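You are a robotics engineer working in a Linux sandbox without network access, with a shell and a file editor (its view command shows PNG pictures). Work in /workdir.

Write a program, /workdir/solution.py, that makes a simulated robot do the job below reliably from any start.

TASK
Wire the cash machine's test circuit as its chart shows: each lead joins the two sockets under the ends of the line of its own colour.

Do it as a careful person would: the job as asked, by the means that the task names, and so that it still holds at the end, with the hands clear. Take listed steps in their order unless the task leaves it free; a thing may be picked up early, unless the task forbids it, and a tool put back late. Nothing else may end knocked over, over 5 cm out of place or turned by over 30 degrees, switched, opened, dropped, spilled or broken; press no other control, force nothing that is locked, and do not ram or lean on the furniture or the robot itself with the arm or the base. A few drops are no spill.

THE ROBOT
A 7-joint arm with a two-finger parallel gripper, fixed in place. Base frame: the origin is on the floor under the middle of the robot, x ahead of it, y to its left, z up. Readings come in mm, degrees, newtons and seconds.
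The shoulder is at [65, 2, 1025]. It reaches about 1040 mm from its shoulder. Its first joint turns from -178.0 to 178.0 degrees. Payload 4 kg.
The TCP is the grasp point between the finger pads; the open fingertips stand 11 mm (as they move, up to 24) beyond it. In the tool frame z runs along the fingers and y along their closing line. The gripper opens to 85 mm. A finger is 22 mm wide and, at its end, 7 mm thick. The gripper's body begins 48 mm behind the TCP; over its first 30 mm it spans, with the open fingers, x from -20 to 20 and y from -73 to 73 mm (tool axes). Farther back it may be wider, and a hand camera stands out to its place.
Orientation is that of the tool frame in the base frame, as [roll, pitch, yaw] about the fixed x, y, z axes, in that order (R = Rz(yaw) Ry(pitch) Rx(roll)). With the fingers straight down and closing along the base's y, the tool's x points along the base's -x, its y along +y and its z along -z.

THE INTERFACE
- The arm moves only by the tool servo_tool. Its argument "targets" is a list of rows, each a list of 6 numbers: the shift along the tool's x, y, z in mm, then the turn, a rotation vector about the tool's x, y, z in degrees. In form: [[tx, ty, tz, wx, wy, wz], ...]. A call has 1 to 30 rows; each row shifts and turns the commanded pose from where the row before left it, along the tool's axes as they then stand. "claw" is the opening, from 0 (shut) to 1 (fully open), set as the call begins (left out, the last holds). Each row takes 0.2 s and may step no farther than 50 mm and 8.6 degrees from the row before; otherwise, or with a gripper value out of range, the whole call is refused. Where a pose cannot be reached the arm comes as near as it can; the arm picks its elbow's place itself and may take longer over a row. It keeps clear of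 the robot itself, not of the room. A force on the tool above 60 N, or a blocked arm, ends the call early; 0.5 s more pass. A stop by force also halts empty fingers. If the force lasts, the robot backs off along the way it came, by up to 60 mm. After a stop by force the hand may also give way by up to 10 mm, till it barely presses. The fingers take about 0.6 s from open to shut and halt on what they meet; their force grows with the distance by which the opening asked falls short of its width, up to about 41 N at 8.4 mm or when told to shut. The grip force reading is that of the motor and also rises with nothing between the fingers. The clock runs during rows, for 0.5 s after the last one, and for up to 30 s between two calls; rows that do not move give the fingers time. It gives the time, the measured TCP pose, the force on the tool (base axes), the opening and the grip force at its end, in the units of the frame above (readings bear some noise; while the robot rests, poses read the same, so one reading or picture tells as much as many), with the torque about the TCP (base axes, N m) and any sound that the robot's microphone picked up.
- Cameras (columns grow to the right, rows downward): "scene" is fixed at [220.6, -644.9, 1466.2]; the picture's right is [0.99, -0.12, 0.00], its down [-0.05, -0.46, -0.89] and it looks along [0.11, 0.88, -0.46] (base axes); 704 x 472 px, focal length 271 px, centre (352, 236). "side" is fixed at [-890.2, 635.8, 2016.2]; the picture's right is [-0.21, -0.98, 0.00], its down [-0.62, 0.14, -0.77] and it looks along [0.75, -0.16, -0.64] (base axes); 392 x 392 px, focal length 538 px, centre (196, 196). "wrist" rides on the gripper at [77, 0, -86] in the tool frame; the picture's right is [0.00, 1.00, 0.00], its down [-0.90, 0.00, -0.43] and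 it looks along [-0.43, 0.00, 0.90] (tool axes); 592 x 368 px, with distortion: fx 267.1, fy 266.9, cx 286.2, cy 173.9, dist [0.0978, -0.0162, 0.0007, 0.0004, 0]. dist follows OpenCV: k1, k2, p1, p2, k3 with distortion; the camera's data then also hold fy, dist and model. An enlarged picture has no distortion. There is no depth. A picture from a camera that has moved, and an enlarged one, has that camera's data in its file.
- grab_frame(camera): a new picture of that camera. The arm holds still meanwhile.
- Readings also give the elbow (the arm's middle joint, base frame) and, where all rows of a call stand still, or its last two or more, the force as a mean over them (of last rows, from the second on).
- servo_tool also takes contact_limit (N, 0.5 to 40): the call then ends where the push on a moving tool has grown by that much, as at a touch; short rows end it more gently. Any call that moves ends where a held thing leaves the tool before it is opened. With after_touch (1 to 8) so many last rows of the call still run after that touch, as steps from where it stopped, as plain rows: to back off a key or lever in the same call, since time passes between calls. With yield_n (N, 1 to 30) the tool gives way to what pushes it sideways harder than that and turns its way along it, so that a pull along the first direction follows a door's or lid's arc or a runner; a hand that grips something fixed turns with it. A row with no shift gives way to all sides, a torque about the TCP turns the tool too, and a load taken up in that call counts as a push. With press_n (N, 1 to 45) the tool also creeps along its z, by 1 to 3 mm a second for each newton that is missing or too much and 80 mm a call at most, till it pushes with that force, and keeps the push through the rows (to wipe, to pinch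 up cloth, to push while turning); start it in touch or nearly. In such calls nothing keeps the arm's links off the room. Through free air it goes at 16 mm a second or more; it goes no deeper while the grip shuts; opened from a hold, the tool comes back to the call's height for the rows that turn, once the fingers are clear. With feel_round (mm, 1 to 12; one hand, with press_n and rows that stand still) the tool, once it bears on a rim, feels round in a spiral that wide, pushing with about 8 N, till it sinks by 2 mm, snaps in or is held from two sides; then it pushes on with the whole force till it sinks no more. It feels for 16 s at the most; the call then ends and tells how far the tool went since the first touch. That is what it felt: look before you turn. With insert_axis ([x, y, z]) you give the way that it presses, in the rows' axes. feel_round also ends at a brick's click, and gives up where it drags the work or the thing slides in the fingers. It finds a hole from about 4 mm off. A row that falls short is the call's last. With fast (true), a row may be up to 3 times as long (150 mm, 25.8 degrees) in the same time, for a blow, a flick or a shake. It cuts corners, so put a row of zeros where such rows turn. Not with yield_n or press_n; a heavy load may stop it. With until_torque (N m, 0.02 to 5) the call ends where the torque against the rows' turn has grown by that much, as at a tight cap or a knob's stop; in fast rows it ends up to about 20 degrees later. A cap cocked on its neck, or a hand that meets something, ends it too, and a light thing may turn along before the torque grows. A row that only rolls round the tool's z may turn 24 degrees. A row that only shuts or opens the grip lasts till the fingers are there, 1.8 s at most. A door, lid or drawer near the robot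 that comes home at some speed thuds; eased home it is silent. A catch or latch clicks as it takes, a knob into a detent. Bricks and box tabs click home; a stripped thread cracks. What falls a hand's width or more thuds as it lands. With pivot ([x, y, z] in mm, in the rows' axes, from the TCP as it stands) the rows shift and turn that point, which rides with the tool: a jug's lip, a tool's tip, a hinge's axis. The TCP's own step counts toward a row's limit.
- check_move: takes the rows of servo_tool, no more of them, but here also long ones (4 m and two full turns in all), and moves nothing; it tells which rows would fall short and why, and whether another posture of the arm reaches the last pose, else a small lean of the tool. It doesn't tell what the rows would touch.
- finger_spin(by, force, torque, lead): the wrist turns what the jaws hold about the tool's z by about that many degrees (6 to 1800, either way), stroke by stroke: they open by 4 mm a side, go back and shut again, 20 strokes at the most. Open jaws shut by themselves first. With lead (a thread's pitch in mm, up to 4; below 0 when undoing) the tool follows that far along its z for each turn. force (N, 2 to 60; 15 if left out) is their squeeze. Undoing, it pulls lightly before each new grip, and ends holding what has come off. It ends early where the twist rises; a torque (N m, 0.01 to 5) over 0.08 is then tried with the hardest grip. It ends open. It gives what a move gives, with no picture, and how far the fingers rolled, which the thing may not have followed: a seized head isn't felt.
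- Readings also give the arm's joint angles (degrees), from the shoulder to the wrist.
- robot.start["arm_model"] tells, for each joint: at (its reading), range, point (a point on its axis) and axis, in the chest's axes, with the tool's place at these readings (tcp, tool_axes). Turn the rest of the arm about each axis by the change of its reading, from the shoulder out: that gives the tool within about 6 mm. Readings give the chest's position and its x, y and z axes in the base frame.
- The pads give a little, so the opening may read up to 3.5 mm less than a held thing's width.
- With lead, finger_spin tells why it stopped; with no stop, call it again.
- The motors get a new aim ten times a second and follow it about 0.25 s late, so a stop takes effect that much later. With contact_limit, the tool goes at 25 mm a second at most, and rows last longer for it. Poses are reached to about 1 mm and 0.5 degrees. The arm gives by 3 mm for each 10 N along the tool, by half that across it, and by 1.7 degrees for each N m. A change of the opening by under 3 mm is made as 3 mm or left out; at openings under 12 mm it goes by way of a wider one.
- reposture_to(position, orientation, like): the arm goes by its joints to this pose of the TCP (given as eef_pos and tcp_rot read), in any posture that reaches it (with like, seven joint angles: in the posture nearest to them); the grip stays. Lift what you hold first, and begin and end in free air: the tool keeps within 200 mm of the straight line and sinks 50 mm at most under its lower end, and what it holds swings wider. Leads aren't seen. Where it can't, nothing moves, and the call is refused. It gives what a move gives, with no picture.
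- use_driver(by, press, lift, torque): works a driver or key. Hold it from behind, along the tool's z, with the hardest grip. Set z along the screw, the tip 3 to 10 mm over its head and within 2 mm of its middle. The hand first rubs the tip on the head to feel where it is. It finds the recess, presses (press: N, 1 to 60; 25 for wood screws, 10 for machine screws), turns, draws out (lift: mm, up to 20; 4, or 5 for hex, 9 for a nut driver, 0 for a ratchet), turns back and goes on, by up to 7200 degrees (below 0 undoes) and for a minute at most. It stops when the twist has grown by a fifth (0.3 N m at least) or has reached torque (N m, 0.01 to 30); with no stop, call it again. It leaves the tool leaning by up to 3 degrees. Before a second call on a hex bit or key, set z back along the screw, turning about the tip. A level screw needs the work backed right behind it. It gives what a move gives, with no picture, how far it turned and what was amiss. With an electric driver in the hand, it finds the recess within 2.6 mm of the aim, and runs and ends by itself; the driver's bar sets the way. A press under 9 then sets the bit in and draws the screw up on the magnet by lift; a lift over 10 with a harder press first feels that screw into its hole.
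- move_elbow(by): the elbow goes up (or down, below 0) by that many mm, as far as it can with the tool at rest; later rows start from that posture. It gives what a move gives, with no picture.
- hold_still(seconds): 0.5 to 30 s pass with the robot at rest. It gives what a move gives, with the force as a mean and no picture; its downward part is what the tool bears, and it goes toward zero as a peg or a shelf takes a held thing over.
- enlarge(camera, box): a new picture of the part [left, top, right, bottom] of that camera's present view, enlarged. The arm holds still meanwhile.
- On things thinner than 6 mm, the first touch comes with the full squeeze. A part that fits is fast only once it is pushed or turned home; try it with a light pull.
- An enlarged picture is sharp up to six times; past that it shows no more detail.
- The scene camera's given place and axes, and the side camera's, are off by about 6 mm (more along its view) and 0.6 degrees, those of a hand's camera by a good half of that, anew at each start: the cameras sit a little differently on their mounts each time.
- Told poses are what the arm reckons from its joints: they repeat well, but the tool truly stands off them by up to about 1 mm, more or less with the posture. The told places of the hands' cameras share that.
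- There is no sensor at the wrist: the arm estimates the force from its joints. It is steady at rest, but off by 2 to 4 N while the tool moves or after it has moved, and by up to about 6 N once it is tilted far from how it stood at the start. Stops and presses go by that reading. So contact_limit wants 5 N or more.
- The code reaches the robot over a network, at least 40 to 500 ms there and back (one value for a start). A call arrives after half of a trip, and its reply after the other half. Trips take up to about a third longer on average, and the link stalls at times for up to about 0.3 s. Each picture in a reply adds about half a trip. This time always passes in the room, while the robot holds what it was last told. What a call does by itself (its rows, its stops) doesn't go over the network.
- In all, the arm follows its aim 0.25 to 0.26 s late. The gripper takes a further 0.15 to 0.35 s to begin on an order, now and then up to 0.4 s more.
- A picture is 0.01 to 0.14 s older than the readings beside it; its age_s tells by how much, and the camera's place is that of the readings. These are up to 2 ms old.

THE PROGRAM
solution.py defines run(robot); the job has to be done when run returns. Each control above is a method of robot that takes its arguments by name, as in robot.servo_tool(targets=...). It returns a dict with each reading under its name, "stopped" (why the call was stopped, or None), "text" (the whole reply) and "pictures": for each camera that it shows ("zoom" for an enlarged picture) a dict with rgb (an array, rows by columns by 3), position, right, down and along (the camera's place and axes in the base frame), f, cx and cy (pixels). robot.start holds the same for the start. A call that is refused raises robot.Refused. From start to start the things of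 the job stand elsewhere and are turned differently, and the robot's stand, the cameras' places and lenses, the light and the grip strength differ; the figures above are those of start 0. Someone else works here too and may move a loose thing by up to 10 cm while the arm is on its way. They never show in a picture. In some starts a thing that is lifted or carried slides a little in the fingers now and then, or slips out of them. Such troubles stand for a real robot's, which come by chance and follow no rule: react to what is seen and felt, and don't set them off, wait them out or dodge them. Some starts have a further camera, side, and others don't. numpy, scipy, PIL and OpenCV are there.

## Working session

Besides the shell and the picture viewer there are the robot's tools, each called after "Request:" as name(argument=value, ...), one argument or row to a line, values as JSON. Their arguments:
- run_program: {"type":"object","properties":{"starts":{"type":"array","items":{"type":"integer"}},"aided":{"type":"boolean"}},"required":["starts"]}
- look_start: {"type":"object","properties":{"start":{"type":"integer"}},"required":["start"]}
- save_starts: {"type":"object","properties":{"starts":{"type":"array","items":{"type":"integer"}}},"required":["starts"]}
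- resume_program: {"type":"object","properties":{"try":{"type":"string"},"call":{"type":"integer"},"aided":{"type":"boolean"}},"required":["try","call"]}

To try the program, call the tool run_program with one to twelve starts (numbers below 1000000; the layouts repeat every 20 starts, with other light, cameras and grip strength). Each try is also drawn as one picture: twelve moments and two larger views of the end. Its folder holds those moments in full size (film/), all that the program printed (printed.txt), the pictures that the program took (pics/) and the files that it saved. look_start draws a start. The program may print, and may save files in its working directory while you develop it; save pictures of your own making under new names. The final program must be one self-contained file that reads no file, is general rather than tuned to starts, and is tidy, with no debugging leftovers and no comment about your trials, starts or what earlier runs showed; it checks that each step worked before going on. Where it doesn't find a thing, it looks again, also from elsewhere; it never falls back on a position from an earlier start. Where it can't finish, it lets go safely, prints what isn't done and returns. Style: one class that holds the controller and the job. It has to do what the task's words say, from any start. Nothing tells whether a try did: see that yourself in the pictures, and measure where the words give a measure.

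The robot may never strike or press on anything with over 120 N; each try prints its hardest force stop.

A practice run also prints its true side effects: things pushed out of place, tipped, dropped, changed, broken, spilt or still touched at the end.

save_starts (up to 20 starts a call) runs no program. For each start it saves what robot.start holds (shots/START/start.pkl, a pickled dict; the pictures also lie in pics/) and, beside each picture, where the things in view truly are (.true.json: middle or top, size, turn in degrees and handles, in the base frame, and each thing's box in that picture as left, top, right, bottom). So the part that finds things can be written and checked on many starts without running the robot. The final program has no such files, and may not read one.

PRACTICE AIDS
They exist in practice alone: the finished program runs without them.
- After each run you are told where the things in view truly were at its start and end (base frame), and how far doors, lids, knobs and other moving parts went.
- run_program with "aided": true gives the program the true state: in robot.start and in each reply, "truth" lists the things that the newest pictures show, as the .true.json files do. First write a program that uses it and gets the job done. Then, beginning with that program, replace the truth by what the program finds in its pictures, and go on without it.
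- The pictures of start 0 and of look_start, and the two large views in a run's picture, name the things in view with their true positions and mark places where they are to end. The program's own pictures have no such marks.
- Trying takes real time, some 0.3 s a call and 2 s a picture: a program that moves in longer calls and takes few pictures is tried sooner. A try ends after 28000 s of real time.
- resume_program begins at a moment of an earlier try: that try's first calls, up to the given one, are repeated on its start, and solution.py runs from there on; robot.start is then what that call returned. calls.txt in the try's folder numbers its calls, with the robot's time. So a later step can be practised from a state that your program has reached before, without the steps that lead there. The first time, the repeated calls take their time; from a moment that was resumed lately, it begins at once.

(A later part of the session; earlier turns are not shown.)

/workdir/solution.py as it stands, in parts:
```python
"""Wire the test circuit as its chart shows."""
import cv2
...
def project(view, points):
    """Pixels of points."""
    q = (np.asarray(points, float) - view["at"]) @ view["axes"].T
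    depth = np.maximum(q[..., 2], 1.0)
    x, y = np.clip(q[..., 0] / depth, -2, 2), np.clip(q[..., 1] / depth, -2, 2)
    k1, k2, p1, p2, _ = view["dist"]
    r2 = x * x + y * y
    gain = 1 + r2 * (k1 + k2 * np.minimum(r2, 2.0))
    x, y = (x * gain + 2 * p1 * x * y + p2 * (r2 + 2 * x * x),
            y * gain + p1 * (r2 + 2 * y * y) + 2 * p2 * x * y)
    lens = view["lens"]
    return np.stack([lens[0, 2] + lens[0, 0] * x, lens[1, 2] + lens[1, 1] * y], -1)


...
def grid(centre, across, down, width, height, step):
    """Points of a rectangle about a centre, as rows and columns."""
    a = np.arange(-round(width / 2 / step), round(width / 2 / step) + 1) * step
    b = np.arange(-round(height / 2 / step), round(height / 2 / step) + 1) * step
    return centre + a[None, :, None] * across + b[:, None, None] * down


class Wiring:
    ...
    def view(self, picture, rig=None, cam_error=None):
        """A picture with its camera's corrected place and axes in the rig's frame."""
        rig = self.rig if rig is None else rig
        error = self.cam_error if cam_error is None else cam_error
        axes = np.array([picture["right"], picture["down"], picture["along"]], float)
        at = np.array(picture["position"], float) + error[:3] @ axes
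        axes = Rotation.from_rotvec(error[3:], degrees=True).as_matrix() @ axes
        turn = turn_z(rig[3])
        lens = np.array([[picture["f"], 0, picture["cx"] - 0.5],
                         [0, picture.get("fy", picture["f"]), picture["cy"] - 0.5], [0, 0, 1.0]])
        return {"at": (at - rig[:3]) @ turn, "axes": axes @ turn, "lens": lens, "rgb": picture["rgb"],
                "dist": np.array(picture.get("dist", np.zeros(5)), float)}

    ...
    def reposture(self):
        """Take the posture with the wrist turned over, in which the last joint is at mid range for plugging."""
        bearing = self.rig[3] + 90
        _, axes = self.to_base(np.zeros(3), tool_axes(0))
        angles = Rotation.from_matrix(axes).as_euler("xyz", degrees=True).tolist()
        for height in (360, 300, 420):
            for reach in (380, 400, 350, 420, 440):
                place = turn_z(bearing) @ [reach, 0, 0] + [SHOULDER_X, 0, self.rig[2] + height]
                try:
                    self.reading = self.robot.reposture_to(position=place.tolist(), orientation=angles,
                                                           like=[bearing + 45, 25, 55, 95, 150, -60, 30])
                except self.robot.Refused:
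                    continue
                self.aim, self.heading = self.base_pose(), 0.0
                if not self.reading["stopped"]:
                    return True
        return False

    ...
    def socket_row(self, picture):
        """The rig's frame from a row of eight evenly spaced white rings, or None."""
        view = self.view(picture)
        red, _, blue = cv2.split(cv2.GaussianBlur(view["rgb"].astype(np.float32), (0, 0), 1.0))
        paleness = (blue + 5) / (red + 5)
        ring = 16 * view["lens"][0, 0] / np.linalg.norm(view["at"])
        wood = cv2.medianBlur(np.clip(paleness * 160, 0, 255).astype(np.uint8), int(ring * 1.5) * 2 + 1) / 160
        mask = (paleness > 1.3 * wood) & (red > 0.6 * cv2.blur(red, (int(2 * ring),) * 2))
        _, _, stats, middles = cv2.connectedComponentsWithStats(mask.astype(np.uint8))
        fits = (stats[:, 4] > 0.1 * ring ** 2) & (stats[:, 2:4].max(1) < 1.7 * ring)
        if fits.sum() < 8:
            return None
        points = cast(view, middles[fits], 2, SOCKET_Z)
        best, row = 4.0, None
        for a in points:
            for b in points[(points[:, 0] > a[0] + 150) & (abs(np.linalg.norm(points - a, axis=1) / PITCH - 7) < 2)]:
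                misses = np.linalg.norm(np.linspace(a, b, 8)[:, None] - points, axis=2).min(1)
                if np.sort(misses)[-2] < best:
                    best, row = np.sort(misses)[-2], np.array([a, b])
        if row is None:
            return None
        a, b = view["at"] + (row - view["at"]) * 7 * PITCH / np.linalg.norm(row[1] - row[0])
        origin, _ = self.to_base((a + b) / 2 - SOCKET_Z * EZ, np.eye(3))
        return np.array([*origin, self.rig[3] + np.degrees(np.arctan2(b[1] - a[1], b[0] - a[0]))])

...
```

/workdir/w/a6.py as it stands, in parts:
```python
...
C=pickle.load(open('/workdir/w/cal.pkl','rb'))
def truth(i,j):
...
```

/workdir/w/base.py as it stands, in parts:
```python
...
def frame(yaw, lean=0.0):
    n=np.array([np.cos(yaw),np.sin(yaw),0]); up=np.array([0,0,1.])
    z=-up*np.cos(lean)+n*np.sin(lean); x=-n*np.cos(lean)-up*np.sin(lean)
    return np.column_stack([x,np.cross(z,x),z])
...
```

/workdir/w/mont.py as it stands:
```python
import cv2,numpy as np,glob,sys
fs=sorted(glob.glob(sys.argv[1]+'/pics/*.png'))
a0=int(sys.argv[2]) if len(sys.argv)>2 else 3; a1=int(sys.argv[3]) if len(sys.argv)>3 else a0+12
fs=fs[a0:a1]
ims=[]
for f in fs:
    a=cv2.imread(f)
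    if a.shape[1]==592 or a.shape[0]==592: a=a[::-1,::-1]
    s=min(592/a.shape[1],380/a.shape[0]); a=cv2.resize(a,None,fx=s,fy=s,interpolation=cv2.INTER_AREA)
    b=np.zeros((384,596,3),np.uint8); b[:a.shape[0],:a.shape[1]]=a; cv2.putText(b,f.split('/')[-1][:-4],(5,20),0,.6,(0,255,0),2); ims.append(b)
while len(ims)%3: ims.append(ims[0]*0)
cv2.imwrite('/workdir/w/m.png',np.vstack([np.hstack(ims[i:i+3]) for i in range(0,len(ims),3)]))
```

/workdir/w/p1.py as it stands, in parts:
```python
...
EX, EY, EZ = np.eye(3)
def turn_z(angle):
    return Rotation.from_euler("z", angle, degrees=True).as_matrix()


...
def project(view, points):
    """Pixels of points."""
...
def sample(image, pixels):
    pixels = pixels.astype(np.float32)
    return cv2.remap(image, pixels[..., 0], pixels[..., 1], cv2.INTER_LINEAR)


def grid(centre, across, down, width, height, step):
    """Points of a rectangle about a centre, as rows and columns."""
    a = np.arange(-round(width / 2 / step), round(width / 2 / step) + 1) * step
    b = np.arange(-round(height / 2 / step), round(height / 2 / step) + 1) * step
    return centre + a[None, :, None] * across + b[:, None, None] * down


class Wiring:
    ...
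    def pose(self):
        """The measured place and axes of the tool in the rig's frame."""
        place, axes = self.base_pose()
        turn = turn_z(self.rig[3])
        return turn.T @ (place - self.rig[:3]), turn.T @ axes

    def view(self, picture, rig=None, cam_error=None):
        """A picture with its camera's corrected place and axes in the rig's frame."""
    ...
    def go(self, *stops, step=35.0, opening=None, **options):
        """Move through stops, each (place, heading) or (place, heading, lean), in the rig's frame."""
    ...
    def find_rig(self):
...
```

```bash
cd /workdir && cat > w/d2.py <<'E'

def run(robot):
    j=Wiring(robot)
    def say(name):
        o=j.reading
        print(name,o['time_s'],j.pose()[0].round().astype(int).tolist(),np.round(o['joint angles']).astype(int).tolist(),np.round(o['elbow']).astype(int).tolist(),bool(o['stopped']),[l[50:] for l in o['text'].split('\n') if 'out of reach' in l])
    j.find_rig(); say('found')
    j.go(([0,-50,220],0)); say('mid')
    j.reading=robot.move_elbow(by=200); say('elbow'); print(j.reading['text'][-300:])
    for p,h in [([-260,-50,220],0),([260,-50,220],0),([-260,-50,220],0),([-270,-120,70],-90),([-168,-50,70],0),([0,-130,70],0),([260,-120,70],90),([0,-50,220],0),([-260,-50,220],0)]:
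        j.go((p,h)); say('go')
E
cat w/p1.py w/d2.py > solution.py
```

```text
(no output)
```

Request:
run_program(
  starts=[10],
)

```text
start 10: the program ran to its end; ended at 52 s after 14 calls; force stops 0; side effects: none; picture: runs/013_start10/film.png
truly, at the start (base frame, mm): red lead middle [520.0, 46.0, 758.0]; red plug middle [455.0, 125.0, 762.0], turned 26.0 degrees; red plug middle [498.0, 145.0, 762.0], turned 26.0 degrees; yellow lead middle [72.0, 452.0, 759.0]; yellow plug middle [147.0, 383.0, 762.0], turned 61.0 degrees; yellow plug middle [171.0, 424.0, 763.0], turned 58.0 degrees; black lead middle [159.0, 428.0, 758.0]; black plug middle [202.0, 336.0, 762.0], turned 39.0 degrees; black plug middle [240.0, 366.0, 762.0], turned 39.0 degrees; blue lead middle [641.0, -1.0, 758.0]; blue plug middle [573.0, 74.0, 762.0], turned 29.0 degrees; blue plug middle [615.0, 97.0, 762.0], turned 29.0 degrees
truly, at the end (base frame, mm): red lead middle [520.0, 46.0, 758.0]; red plug middle [455.0, 125.0, 762.0], turned 26.0 degrees; red plug middle [498.0, 145.0, 762.0], turned 26.0 degrees; yellow lead middle [72.0, 452.0, 759.0]; yellow plug middle [147.0, 383.0, 762.0], turned 61.0 degrees; yellow plug middle [171.0, 424.0, 763.0], turned 58.0 degrees; black lead middle [159.0, 428.0, 758.0]; black plug middle [202.0, 336.0, 762.0], turned 39.0 degrees; black plug middle [240.0, 366.0, 762.0], turned 39.0 degrees; blue lead middle [641.0, -1.0, 758.0]; blue plug middle [573.0, 74.0, 762.0], turned 29.0 degrees; blue plug middle [615.0, 97.0, 762.0], turned 29.0 degrees
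found 18.1 [-32, -78, 251] [104, 48, 117, 112, 130, -88, 53] [-3, 312, 1300] False []
mid 19.6 [0, -50, 220] [89, 49, 100, 102, 132, -90, 62] [80, 320, 1298] False []
elbow 22.6 [1, -50, 220] [66, 18, 39, 101, 168, -66, 22] [120, 117, 1424] False ['w 1']
: [-0.17, 0.21, 0.08]
gripper_width: 85.3
grip_force: 0.0
joint angles: [65.8, 17.7, 39.2, 101.0, 168.0, -65.5, 21.8]
elbow: [119.9, 117.0, 1423.9]
out of reach, approached as far as the arm can: row 1
chest position: [0.1, 0.0, 1024.6]
chest axes: [[1.0, 0.0, 0.0], [0.0, 1.0, 0.0], [0.0, 0.0, 1.0]]
go 25.6 [-259, -49, 220] [93, 22, 31, 93, 168, -68, -15] [57, 163, 1413] False []
go 30.2 [259, -51, 221] [29, 33, 39, 79, 159, -75, 56] [265, 105, 1377] False []
go 33.8 [-261, -49, 220] [94, 23, 32, 93, 168, -68, -15] [54, 165, 1412] False []
go 37.1 [-271, -118, 71] [99, 30, 30, 116, 158, -39, -101] [32, 210, 1388] False []
go 40.3 [-169, -49, 71] [78, 31, 26, 112, 160, -41, 5] [111, 216, 1383] False []
go 42.2 [-1, -130, 71] [54, 23, 26, 128, 160, -32, 32] [164, 132, 1411] False []
go 45.4 [259, -121, 70] [14, 35, 20, 102, 163, -45, 150] [300, 51, 1367] False []
go 49.7 [-1, -50, 220] [73, 19, 49, 101, 164, -66, 26] [110, 136, 1420] False []
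go 51.9 [-260, -49, 221] [96, 23, 35, 93, 166, -68, -14] [48, 168, 1411] False []
```

```bash
cd /workdir && ls runs/004_start0/pics | grep png | tr '\n' ' ' && python3 w/mont.py runs/004_start0 9 21
```

```text
000_scene.png 000_side.png 000_wrist.png 003_wrist.png 005_wrist.png 011_wrist.png 014_wrist.png 016_wrist.png 019_wrist.png 021_wrist.png 024_wrist.png 026_wrist.png 027_zoom.png 029_wrist.png 033_wrist.png 034_zoom.png 036_wrist.png 037_zoom.png 040_wrist.png 041_zoom.png 043_wrist.png 044_zoom.png 
```

View /workdir/w/m.png

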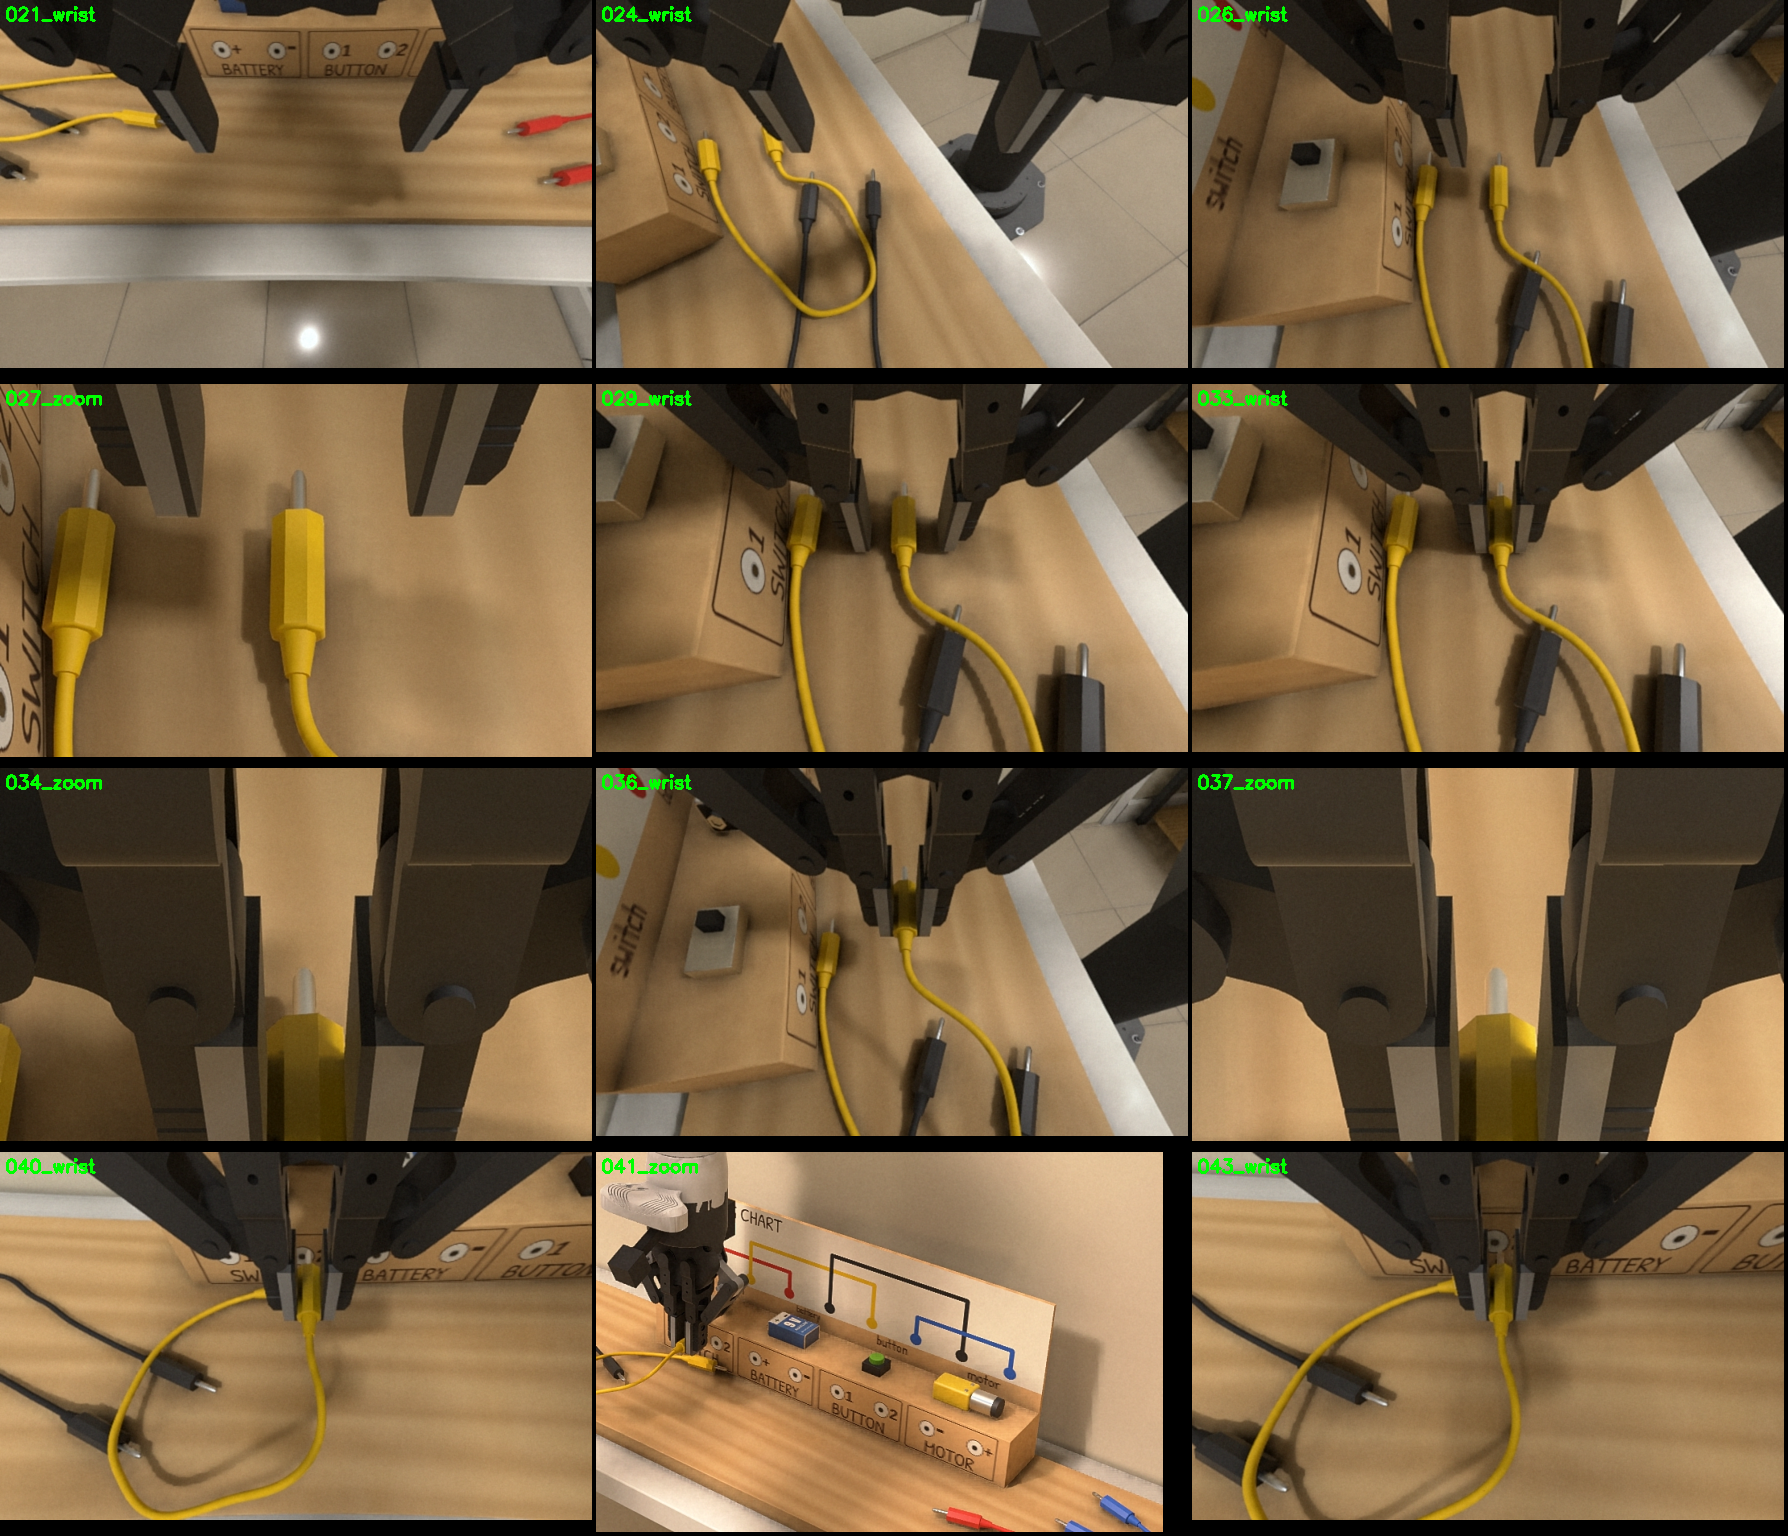

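```bash
cd /workdir/w && cat > b1.py <<'E'
from a6 import *
import time
COLOURS=("red","yellow","blue","black")
def ramp(v,lo,hi): return np.clip((v-lo)/(hi-lo),0,1)
def colour_maps(patch, wood, step):
    red, green, blue = cv2.split(np.log((cv2.GaussianBlur(patch.astype(np.float32),(0,0),0.5/step)+3)/wood).astype(np.float32))
    woody = (abs(red-green)<0.12)&(abs(green-blue)<0.2)&(red>-1.2)
    light = np.median(red[woody]) if woody.sum()>50 else 0
    maps = {"red": ramp(red-green,0.2,0.5), "blue": ramp(blue-red,0.6,1.1)}
    maps["yellow"] = ramp(green-blue,0.25,0.6)*(1-maps["red"])
    halo = cv2.dilate(maps["blue"], np.ones((int(3/step)|1,)*2))
    maps["black"] = ramp(light-red,0.35,0.7)*ramp(blue-red,-0.05,0.15)*(1-halo)
    return maps
def plug_template(heading, step):
    p = grid(np.zeros(3),EX,-EY,76,76,step)@turn_z(heading)
    t,s = abs(p[...,0]),p[...,1]
    def box(s0,s1,t0,t1):
        m=ramp(np.minimum(np.minimum(s-s0,s1-s),np.minimum(t-t0,t1-t)),-step/2,step/2); return m/m.sum()
    return (box(-15.5,16,-9,6)-0.7*box(-16,16,7,11)-0.5*box(17,23,-9,6)+0.4*box(-34,-17,-9,2)-0.3*box(-26,-17,5,9)).astype(np.float32)
if __name__=='__main__':
  TT=[plug_template(h,1.0) for h in range(0,360,10)]
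  ims=[]
  for i in range(20):
    j,log=mk(i); j.rig,j.cam_error=C[i]; tr=truth(i,j); t0=time.time()
    views=[(j.view(p),r) for n,p,r in log if n=='survey']
    wood=np.median(sample(views[2][0]['rgb'],project(views[2][0],grid(np.array([0,-75,0.]),EX,EY,300,120,3))).reshape(-1,3),0)+3
    G=grid(np.array([0,-60,6.]),EX,-EY,900,270,1.0); best=np.full(G.shape[:2],1e9); out=np.zeros(G.shape,np.uint8); found=[]
    for v,r in views:
        j.reading=r; pl,ax=j.pose(); q=(G-pl)@ax; px=project(v,G)
        ok=((77-q[...,0])/(q[...,2]+86)<65/98)&(px>1).all(2)&(px<[590,366]).all(2)&~((abs(G[...,0])<205)&(G[...,1]>0))
        hull=cv2.convexHull(project(v,[[x,y,z] for x in (-201,201) for y,z in((0,0),(0,48),(12,72),(60,165),(60,0))]).astype(np.int32)); m=np.zeros((368,592),np.uint8); cv2.fillConvexPoly(m,hull,1); ok&=sample(m,px)==0
        maps=colour_maps(sample(v['rgb'],px),wood,1.0)
        d=np.where(ok,np.linalg.norm(G-v['at'],axis=2),1e9); b=d<best; best=np.minimum(d,best)
        vis=sum(maps[c][...,None]*np.array(k) for c,k in zip(COLOURS,[(255,0,0),(255,255,0),(0,100,255),(255,255,255)])); out[b]=np.clip(vis+30,0,255)[b]
        for c in COLOURS:
            M=(maps[c]*ok).astype(np.float32); S=np.array([cv2.filter2D(M,-1,T,borderType=cv2.BORDER_CONSTANT) for T in TT]); sc=S.max(0)
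            for k in range(3):
                y,x=np.unravel_index(sc.argmax(),sc.shape); found.append((sc[y,x],c,G[y,x],S[:,y,x].argmax()*10,S[(S[:,y,x].argmax()+18)%36,y-4:y+5,x-4:x+5].max() if y>4 and x>4 else 0)); cv2.circle(sc,(int(x),int(y)),12,0,-1)
    found.sort(key=lambda f:-f[0]); keep=[]
    for f in found:
        if all(f[1]!=g[1] or np.linalg.norm(f[2]-g[2])>14 for g in keep): keep.append(f)
    line=[];fp=0
    for c in COLOURS:
        K=[f for f in keep if f[1]==c]
        for f in K[:2]:
            e=min([(np.linalg.norm((f[2]-q)[:2]),np.degrees(np.arccos(np.clip(d@turn_z(f[3])@EY,-1,1)))) for cc,q,d in tr if cc==c] or [(99,0)])
            line.append('%s%.2f/%.2f(%d,%d)'%(c[:3],f[0],f[4],e[0],e[1]))
        fp=max(fp,K[2][0])
    print(i,' '.join(line),'fp %.2f'%fp,'%.1fs'%(time.time()-t0)); ims.append(out)
  cv2.imwrite('m.png',np.vstack([np.hstack(ims[k:k+2]) for k in (0,2,6,12,14,18)])[:,:,::-1])
E
python3 b1.py
```

```text
0 red1.23/0.72(1,4) red1.23/0.74(1,4) yel1.27/0.76(1,2) yel1.26/0.68(0,2) blu1.30/0.77(1,3) blu1.28/0.78(1,1) bla1.15/0.77(3,3) bla1.14/0.70(1,3) fp 0.29 3.4s
1 red1.34/0.77(0,0) red1.32/0.77(1,0) yel1.30/0.71(2,1) yel1.30/0.73(1,1) blu1.22/0.78(1,2) blu1.22/0.79(1,2) bla1.11/0.72(1,4) bla1.06/0.72(2,4) fp 0.83 3.3s
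2 red1.25/0.76(1,2) red1.24/0.75(1,3) yel1.29/0.74(2,2) yel1.27/0.73(2,2) blu1.23/0.76(0,2) blu1.20/0.76(1,5) bla1.17/0.68(3,1) bla1.17/0.66(3,1) fp 0.89 3.1s
3 red1.24/0.69(0,4) red1.24/0.75(1,4) yel1.33/0.72(0,3) yel1.28/0.63(0,3) blu1.20/0.73(0,8) blu1.16/0.71(0,4) bla1.15/0.75(2,1) bla1.04/0.76(1,1) fp 0.93 3.1s
4 red1.32/0.76(1,1) red1.31/0.75(2,1) yel1.32/0.70(1,2) yel1.32/0.72(2,2) blu1.29/0.78(1,3) blu1.28/0.80(2,0) bla1.18/0.68(2,2) bla1.07/0.75(1,2) fp 0.88 3.1s
5 red1.32/0.73(0,2) red1.31/0.80(0,2) yel1.31/0.74(1,0) yel1.30/0.75(1,0) blu1.21/0.79(1,2) blu1.21/0.77(1,2) bla1.08/0.77(3,5) bla1.04/0.68(0,5) fp 0.81 3.0s
6 red1.23/0.69(1,4) red1.22/0.72(1,4) yel1.32/0.71(0,0) yel1.31/0.71(1,0) blu1.15/0.79(1,4) blu1.14/0.74(1,4) bla1.11/0.66(2,1) bla1.08/0.65(1,1) fp 0.85 3.1s
7 red1.23/0.71(1,3) red1.19/0.72(2,6) yel1.23/0.73(0,3) yel1.21/0.64(0,4) blu1.22/0.75(1,6) blu1.18/0.74(1,2) bla1.13/0.68(1,7) bla0.94/0.65(5,0) fp 0.94 3.2s
8 red1.31/0.74(2,1) red1.29/0.75(1,1) yel1.29/0.68(1,2) yel1.27/0.71(2,2) blu1.19/0.76(0,2) blu1.19/0.76(3,2) bla1.19/0.73(1,0) bla1.06/0.67(1,0) fp 0.84 3.1s
9 red1.24/0.72(0,3) red1.23/0.68(1,4) yel1.23/0.68(2,4) yel1.23/0.68(2,5) blu1.28/0.76(1,0) blu1.21/0.75(0,4) bla1.17/0.71(0,1) bla1.06/0.74(2,0) fp 0.90 3.2s
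10 red1.35/0.78(0,0) red1.34/0.72(2,0) yel1.27/0.69(0,4) yel1.15/0.56(1,7) blu1.27/0.74(2,3) blu1.23/0.70(3,3) bla0.97/0.64(1,3) bla0.91/0.55(160,6) fp 0.95 3.2s
11 red1.27/0.71(2,4) red1.26/0.69(2,4) yel1.31/0.71(1,1) yel1.27/0.73(1,1) blu1.33/0.77(2,2) blu1.33/0.77(3,1) bla1.16/0.66(1,0) bla0.98/0.50(1,0) fp 0.93 3.1s
12 red1.20/0.72(0,4) red1.19/0.73(0,4) yel1.21/0.66(2,6) yel1.18/0.59(1,6) blu1.26/0.77(2,1) blu1.24/0.77(0,1) bla1.04/0.68(4,5) bla0.94/0.43(165,174) fp 1.00 3.0s
13 red1.29/0.73(2,1) red1.28/0.76(1,1) yel1.21/0.76(0,4) yel1.20/0.68(0,5) blu1.26/0.75(1,4) blu1.24/0.74(2,4) bla1.21/0.69(1,1) bla1.18/0.67(2,1) fp 0.88 3.0s
14 red1.34/0.70(0,0) red1.33/0.74(0,0) yel1.29/0.71(2,4) yel1.27/0.69(1,4) blu1.32/0.78(0,1) blu1.29/0.78(1,1) bla1.02/0.60(1,4) bla0.90/0.66(2,4) fp 0.84 3.1s
15 red1.26/0.74(3,5) red1.25/0.69(2,5) yel1.21/0.61(1,5) yel1.19/0.71(1,5) blu1.25/0.78(2,1) blu1.00/0.49(5,1) bla1.11/0.75(2,0) bla1.10/0.73(3,0) fp 0.94 3.1s
16 red1.33/0.75(1,1) red1.30/0.69(1,1) yel1.27/0.69(0,3) yel1.24/0.68(0,3) blu1.23/0.73(2,4) blu1.19/0.70(2,4) bla1.14/0.70(2,0) bla1.07/0.69(0,0) fp 0.40 3.0s
17 red1.31/0.72(1,0) red1.30/0.72(1,0) yel1.28/0.69(1,2) yel1.18/0.55(1,2) blu1.20/0.77(1,2) blu1.18/0.76(1,2) bla1.09/0.71(2,3) bla0.90/0.49(233,143) fp 0.89 3.0s
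18 red1.23/0.74(0,4) red1.22/0.76(0,4) yel1.31/0.73(1,3) yel1.30/0.75(0,3) blu1.28/0.78(1,0) blu1.27/0.78(1,0) bla1.06/0.66(1,0) bla1.04/0.61(2,0) fp 0.81 3.0s
19 red1.22/0.70(1,3) red1.20/0.67(1,3) yel1.32/0.72(2,1) yel1.27/0.68(2,3) blu1.26/0.77(0,1) blu1.25/0.75(0,1) bla0.99/0.72(2,7) bla0.97/0.66(2,6) fp 0.89 3.0s
```

View /workdir/w/m.png

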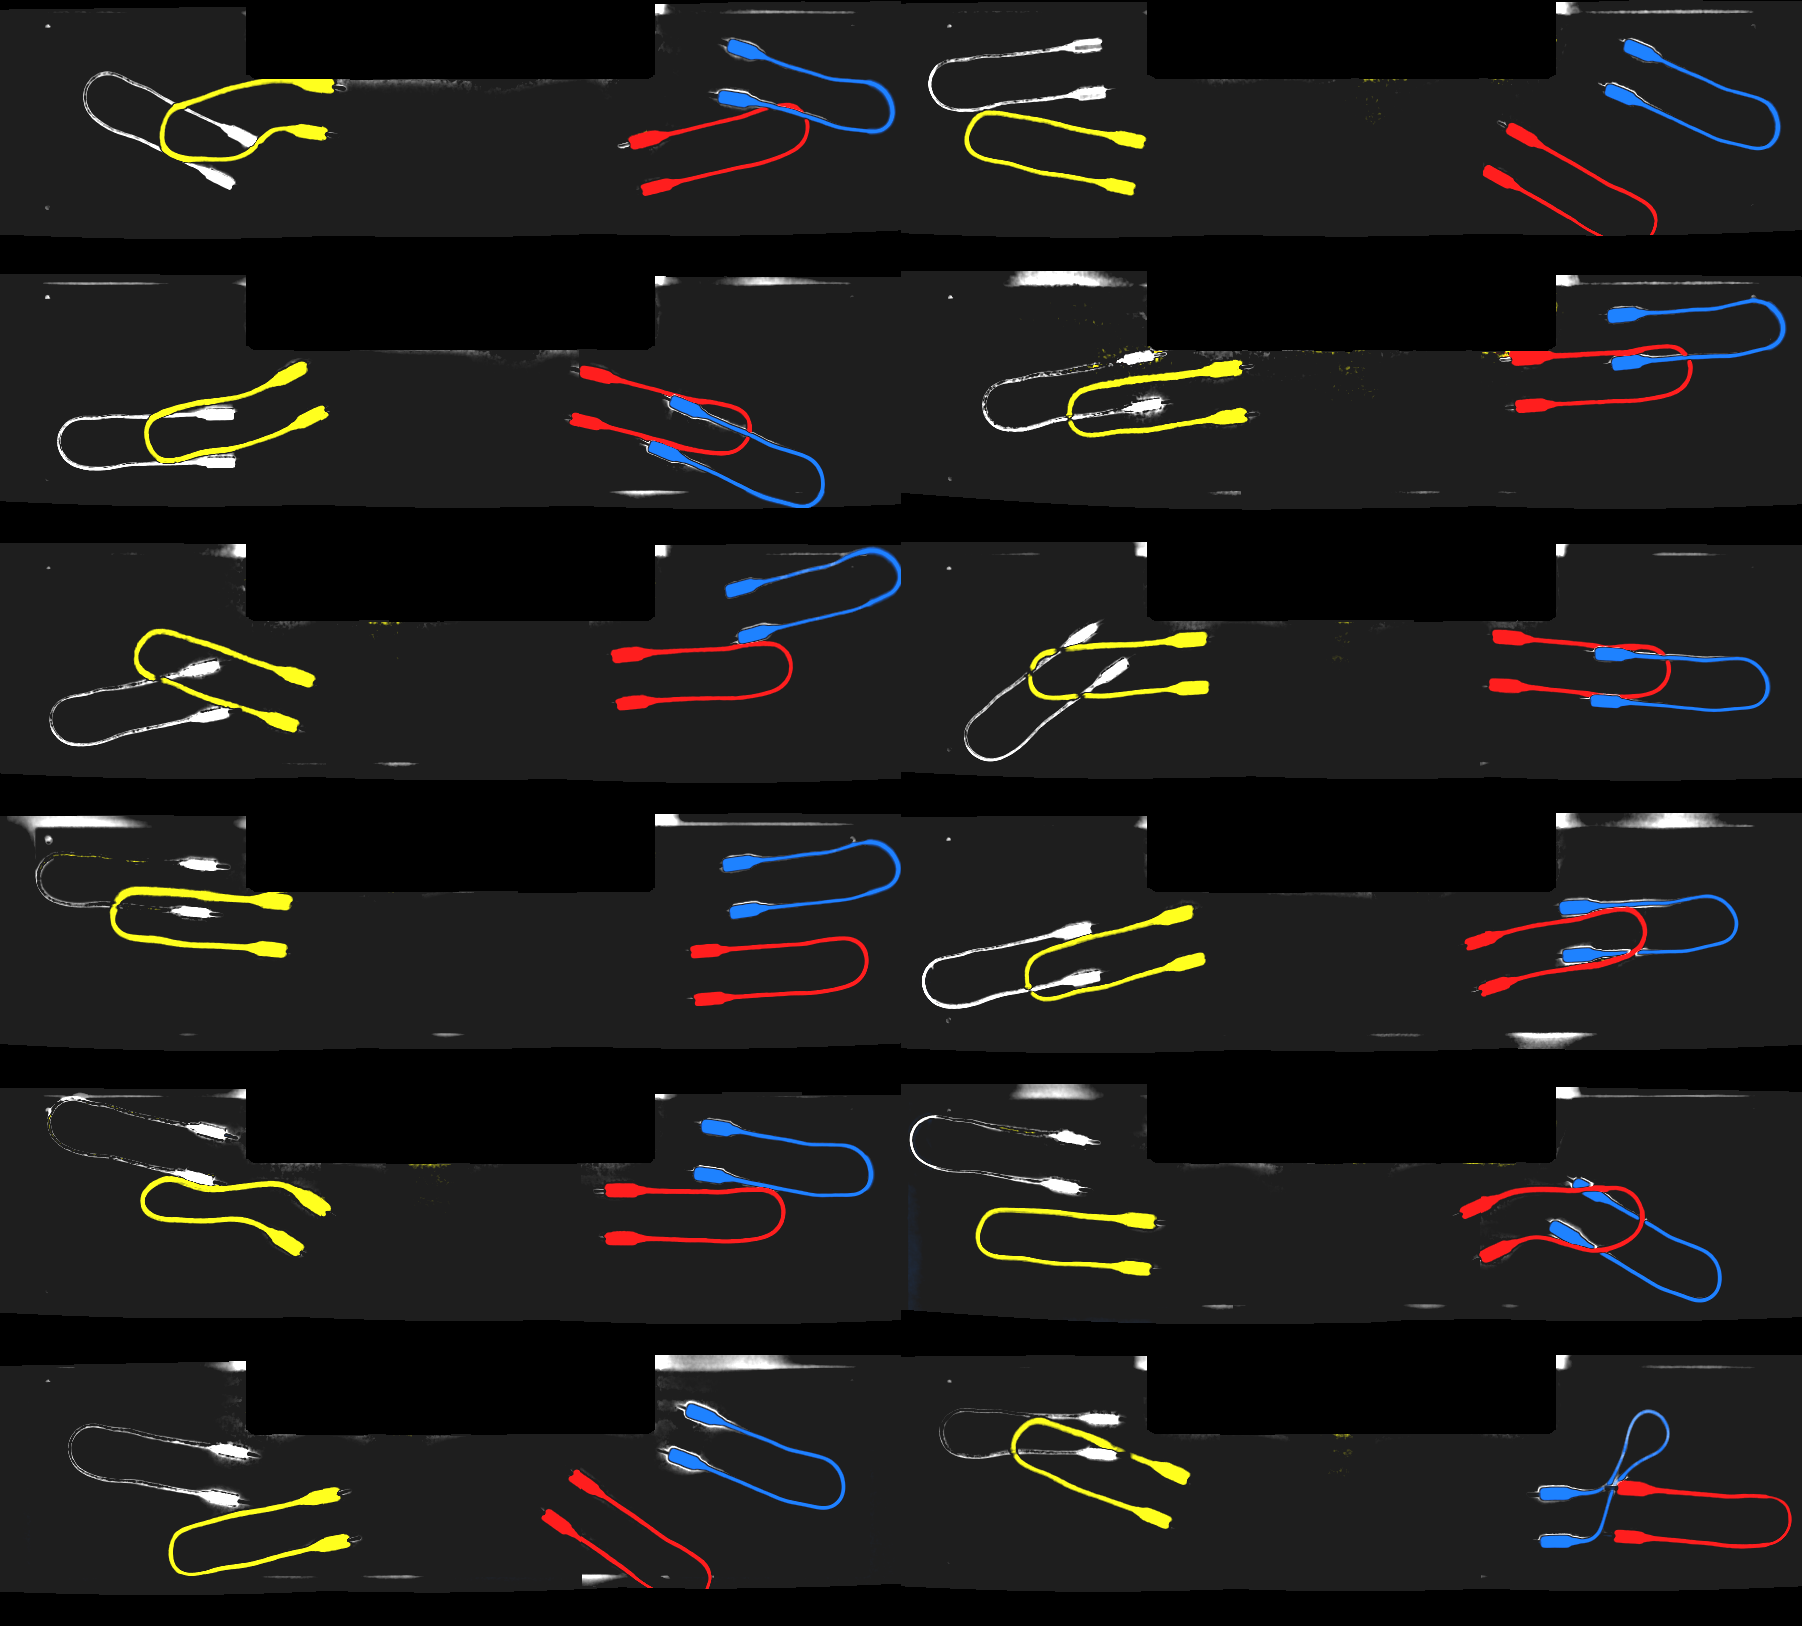

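```bash
cd /workdir/w && cat > main.py <<'E'
"""Wire the test circuit as its chart shows."""
from collections import Counter, namedtuple

import cv2
import numpy as np
from scipy.optimize import least_squares
from scipy.spatial.transform import Rotation

# The rig's frame has its origin on the board under the middle of the socket row, x along the row
# to the right, y into the panel and z up.  A heading is a turn about z; 0 faces the panel.
# Lengths are in mm and angles in degrees.
EX, EY, EZ = np.eye(3)
PITCH, SOCKET_Z = 48.0, 30.0
SOCKETS = np.array([[(k - 3.5) * PITCH, 0.0, SOCKET_Z] for k in range(8)])
CHART_DOTS = SOCKETS + [0.0, 56.0, 49.5]
BUTTON = np.array([48.0, 28.0, 62.0])
BOARD_LOW, BOARD_HIGH, BOARD_THICKNESS = np.array([-415.0, -148.0]), np.array([415.0, 65.0]), 16.0
BENCH_Z, SHOULDER_X = 755.0, 60.0
COLOURS = ("red", "yellow", "blue", "black")

# Fixed things as (x from, x to, y from, y to, top): the panel, its parts, the chart and the wall.
FIXTURES = ((-200, 200, 0, 60, 48), (-200, 200, 12, 60, 70), (-205, 205, 54, 62, 165), (-900, 900, 110, 900, 900))
# The nearly shut hand in layers, as (behind, ahead, half width, height over the fingertips).
HAND = ((11, 11, 23.5, 0), (14, 14, 47, 40), (20, 20, 66, 60), (97, 54, 40, 108))
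FINGER_REACH, NARROW, CAMERA = 24.0, 20.0, np.array([77.0, 0.0, -86.0])

# A plug's place is the middle of its body, and it heads the way its pin points.
PLUG_RADIUS, HALF_BODY, PIN, TAIL = 6.0, 14.0, 14.0, 24.0
GRIP_BACK, GRIP_ABOVE = 2.5, 18.3
SURVEY_Z, HOVER_ABOVE, CARRY_Z, LANE_Y = 240.0, 94.0, 75.0, -75.0

Plug = namedtuple("Plug", "score colour at heading")
Sheet = namedtuple("Sheet", "points step maps")     # colour maps of a level rectangle, seen from above


class Stuck(Exception):
    """The job can't go on."""


def turn_z(angle):
    return Rotation.from_euler("z", angle, degrees=True).as_matrix()


def ahead(heading):
    return np.array([-np.sin(np.radians(heading)), np.cos(np.radians(heading)), 0.0])


def wrap(angle):
    return (angle + 180) % 360 - 180


def ramp(value, low, high):
    return np.clip((value - low) / (high - low), 0, 1)


def tool_axes(heading):
    """Fingers straight down, the tool's -x along the heading."""
    return turn_z(heading) @ np.array([[0.0, -1.0, 0.0], [-1.0, 0.0, 0.0], [0.0, 0.0, -1.0]])


def project(view, points):
    """Pixels of points."""
    q = (np.asarray(points, float) - view["at"]) @ view["axes"].T
    depth = np.maximum(q[..., 2], 1.0)
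    x, y = np.clip(q[..., 0] / depth, -2, 2), np.clip(q[..., 1] / depth, -2, 2)
    k1, k2, p1, p2, _ = view["dist"]
    r2 = x * x + y * y
    gain = 1 + r2 * (k1 + k2 * np.minimum(r2, 2.0))
    x, y = (x * gain + 2 * p1 * x * y + p2 * (r2 + 2 * x * x),
            y * gain + p1 * (r2 + 2 * y * y) + 2 * p2 * x * y)
    lens = view["lens"]
    return np.stack([lens[0, 2] + lens[0, 0] * x, lens[1, 2] + lens[1, 1] * y], -1)


def cast(view, pixels, level):
    """Where the rays of pixels come down to a level."""
    flat = cv2.undistortPoints(np.asarray(pixels, float).reshape(-1, 1, 2), view["lens"], view["dist"])[:, 0]
    rays = np.c_[flat, np.ones(len(flat))] @ view["axes"]
    return view["at"] + rays * ((level - view["at"][2]) / rays[:, 2])[:, None]


def sample(image, pixels):
    pixels = pixels.astype(np.float32)
    return cv2.remap(image, pixels[..., 0], pixels[..., 1], cv2.INTER_LINEAR)


def grid(centre, across, down, width, height, step):
    """Points of a rectangle about a centre, as rows and columns."""
    a = np.arange(-round(width / 2 / step), round(width / 2 / step) + 1) * step
    b = np.arange(-round(height / 2 / step), round(height / 2 / step) + 1) * step
    return centre + a[None, :, None] * across + b[:, None, None] * down


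def strip(centre, heading, length, width, step=1.0):
    """Points of a level rectangle whose rows follow one another along a heading."""
    return grid(centre, ahead(heading - 90), ahead(heading), width, length, step)


def corners(low, high):
    return np.array([[x, y, z] for x in (low[0], high[0]) for y in (low[1], high[1]) for z in (low[2], high[2])], float)


def read(sheet, image, points):
    """The values that an image of a sheet has at points."""
    return sample(image, (points - sheet.points[0, 0])[..., :2] * [1, -1] / sheet.step)


def peak(score):
    """The row and column of an image's highest hill, between pixels."""
    rows, columns = np.indices(score.shape)
    row, column = np.unravel_index(score.argmax(), score.shape)
    weight = np.clip(score - score.max() + 0.03, 0, None) * (np.hypot(rows - row, columns - column) < 8)
    return np.average(rows, weights=weight), np.average(columns, weights=weight)


def find_ring(view, centre, reach):
    """The middle of the white socket ring near a point of the panel's face, and how well it matches."""
    step = 0.25
    radius = np.linalg.norm(grid(np.zeros(3), EX, EZ, 20, 20, step / 4), axis=2)
    ring = np.select([radius < 2.3, radius < 3, radius < 7.6, radius < 8.2], [0.15, 0.6, 1.0, 0.1], 0.45)
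    ring = cv2.GaussianBlur(ring.astype(np.float32), (0, 0), 1.2 / step)[::4, ::4].copy()
    patch = sample(view["rgb"], project(view, grid(centre, EX, -EZ, 20 + 2 * reach, 20 + 2 * reach, step)))
    score = cv2.matchTemplate(patch[..., 2].astype(np.float32), ring, cv2.TM_CCOEFF_NORMED)
    row, column = peak(score)
    return centre + (column * step - reach) * EX - (row * step - reach) * EZ, score.max()


def colour_maps(patch, wood, step):
    """How much each pixel of a patch looks like each lead, judged against the board's wood."""
    smooth = cv2.GaussianBlur(patch.astype(np.float32), (0, 0), 0.4 / step)
    red, green, blue = cv2.split(np.log((smooth + 3) / wood).astype(np.float32))
    maps = {"red": ramp(red - green, 0.25, 0.55), "blue": ramp(blue - red, 0.65, 1.15)}
    maps["yellow"] = ramp(green - blue, 0.35, 0.7) * (1 - maps["red"])
    bright = np.maximum(red, green)
    shade = cv2.morphologyEx(bright, cv2.MORPH_CLOSE, np.ones((int(22 / step) | 1,) * 2)) - bright
    coloured = cv2.dilate(np.maximum.reduce(list(maps.values())), np.ones((int(3 / step) | 1,) * 2))
    maps["black"] = ramp(shade, 0.4, 0.75) * ramp(blue - red, -0.2, 0.0) * (1 - coloured)
    return {colour: image.astype(np.float32) for colour, image in maps.items()}


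def plug_template(heading, step):
    """Weights that reward a body with its cable behind it and bare ground beside and ahead of it."""
    local = grid(np.zeros(3), EX, -EY, 70, 70, step) @ turn_z(heading)
    aside, along = abs(local[..., 0]), local[..., 1]

    def box(back, front, inner, outer):
        inside = np.minimum.reduce([along - back, front - along, aside - inner, outer - aside])
        inside = ramp(inside, -step / 2, step / 2)
        return inside / inside.sum()

    return (box(-15.5, 16.5, -9, 6) - 0.7 * box(-16, 16, 7, 11) - 0.5 * box(17, 23, -9, 6)
            + 0.4 * box(-34, -17, -9, 2) - 0.3 * box(-26, -17, 5, 9)).astype(np.float32)


def match_plugs(sheet, colour, headings, count):
    """The places in a sheet, best first, that look most like a plug of a colour."""
    scores = np.array([cv2.filter2D(sheet.maps[colour], -1, plug_template(heading, sheet.step),
                                    borderType=cv2.BORDER_CONSTANT) for heading in headings])
    best, plugs = scores.max(0), []
    for _ in range(count):
        row, column = peak(best)
        heading = headings[scores[:, round(row), round(column)].argmax()]
        at = sheet.points[0, 0] + sheet.step * (column * EX - row * EY)
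        plugs.append(Plug(float(best.max()), colour, at, wrap(heading)))
        cv2.circle(best, (round(column), round(row)), round(12 / sheet.step), 0, -1)
    return plugs


def trace_cable(sheet, plug):
    """Points of the cable from a plug's tail on, 5 mm apart, each with its heading toward the plug."""
    point, heading, cable, blind = plug.at - TAIL * ahead(plug.heading), plug.heading, [], 0
    bends = np.arange(-36, 37, 4)
    while len(cable) < 44 and blind < 4:
        rays = np.array([point - np.arange(3, 15)[:, None] * ahead(heading + bend) for bend in bends])
        support = read(sheet, cv2.GaussianBlur(sheet.maps[plug.colour], (0, 0), 1.2 / sheet.step), rays).mean(1)
        heading += bends[(support - 0.002 * abs(bends)).argmax()]
        point = point - 5 * ahead(heading)
        blind = blind + 1 if support.max() < 0.25 else 0
        cable.append((point, heading))
    return cable[:len(cable) - blind]


def clutter(sheet, centre, heading, inner):
    """How much of any lead lies where the fingers would come down, from that far off their middle outward."""
    anything = np.maximum.reduce(list(sheet.maps.values()))
    outer = NARROW / 2 + 8.5
    return sum(read(sheet, anything, strip(centre + side * (inner + outer) / 2 * ahead(heading - 90),
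                                           heading, 24, outer - inner)).mean() for side in (-1, 1))


def ground(point):
    """The level of the board, or of the shelf beside it, under a point."""
    return 0.0 if (BOARD_LOW - 3 < point[:2]).all() and (point[:2] < BOARD_HIGH + 3).all() else -BOARD_THICKNESS


def clearance(point, heading):
    """The room between the fixtures and a hand whose fingertips are down at a point."""
    room = np.inf
    for behind, before, half_width, height in HAND:
        layer = strip(point + (before - behind) / 2 * ahead(heading), heading, behind + before, 2 * half_width, 3.0)
        x, y = layer[..., 0], layer[..., 1]
        for x0, x1, y0, y1, top in FIXTURES:
            if ground(point) + height < top:
                room = min(room, np.hypot(x - np.clip(x, x0, x1), y - np.clip(y, y0, y1)).min())
    return room


def grip_point(plug):
    return plug.at - GRIP_BACK * ahead(plug.heading)


def at_height(point, z):
    return np.array([point[0], point[1], z], float)


class Wiring:
    def __init__(self, robot):
        self.robot = robot
        self.reading = robot.start
        self.rig = np.zeros(4)          # x, y, z and turn of the rig's frame in the base frame
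        self.cam_error = np.zeros(6)    # shift and turn of the hand camera, in its own axes
        self.aim = self.base_pose()     # the commanded pose
        self.heading = 0.0              # the commanded heading, counted through whole turns
        self.wood = None                # the board's colour
        self.chart = []                 # the colour that belongs in each socket
        self.seated = set()             # the sockets that hold their plug
        self.board = None               # the newest sheet of the whole board
        self.setbacks = Counter()       # failed steps of each lead since its last success

    # ---- frames and pictures

    def base_pose(self):
        return (np.array(self.reading["eef_pos"], float),
                Rotation.from_euler("xyz", self.reading["tcp_rot"], degrees=True).as_matrix())

    def to_base(self, place, axes):
        turn = turn_z(self.rig[3])
        return turn @ place + self.rig[:3], turn @ axes

    def to_rig(self, place, axes):
        turn = turn_z(self.rig[3])
        return turn.T @ (place - self.rig[:3]), turn.T @ axes

    def place(self):
        """The measured place of the tool in the rig's frame."""
        return self.to_rig(*self.base_pose())[0]

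    def view(self, picture, rig=None, cam_error=None):
        """A picture with its camera's corrected place and axes in the rig's frame."""
        rig = self.rig if rig is None else rig
        error = self.cam_error if cam_error is None else cam_error
        axes = np.array([picture["right"], picture["down"], picture["along"]], float)
        at = np.array(picture["position"], float) + error[:3] @ axes
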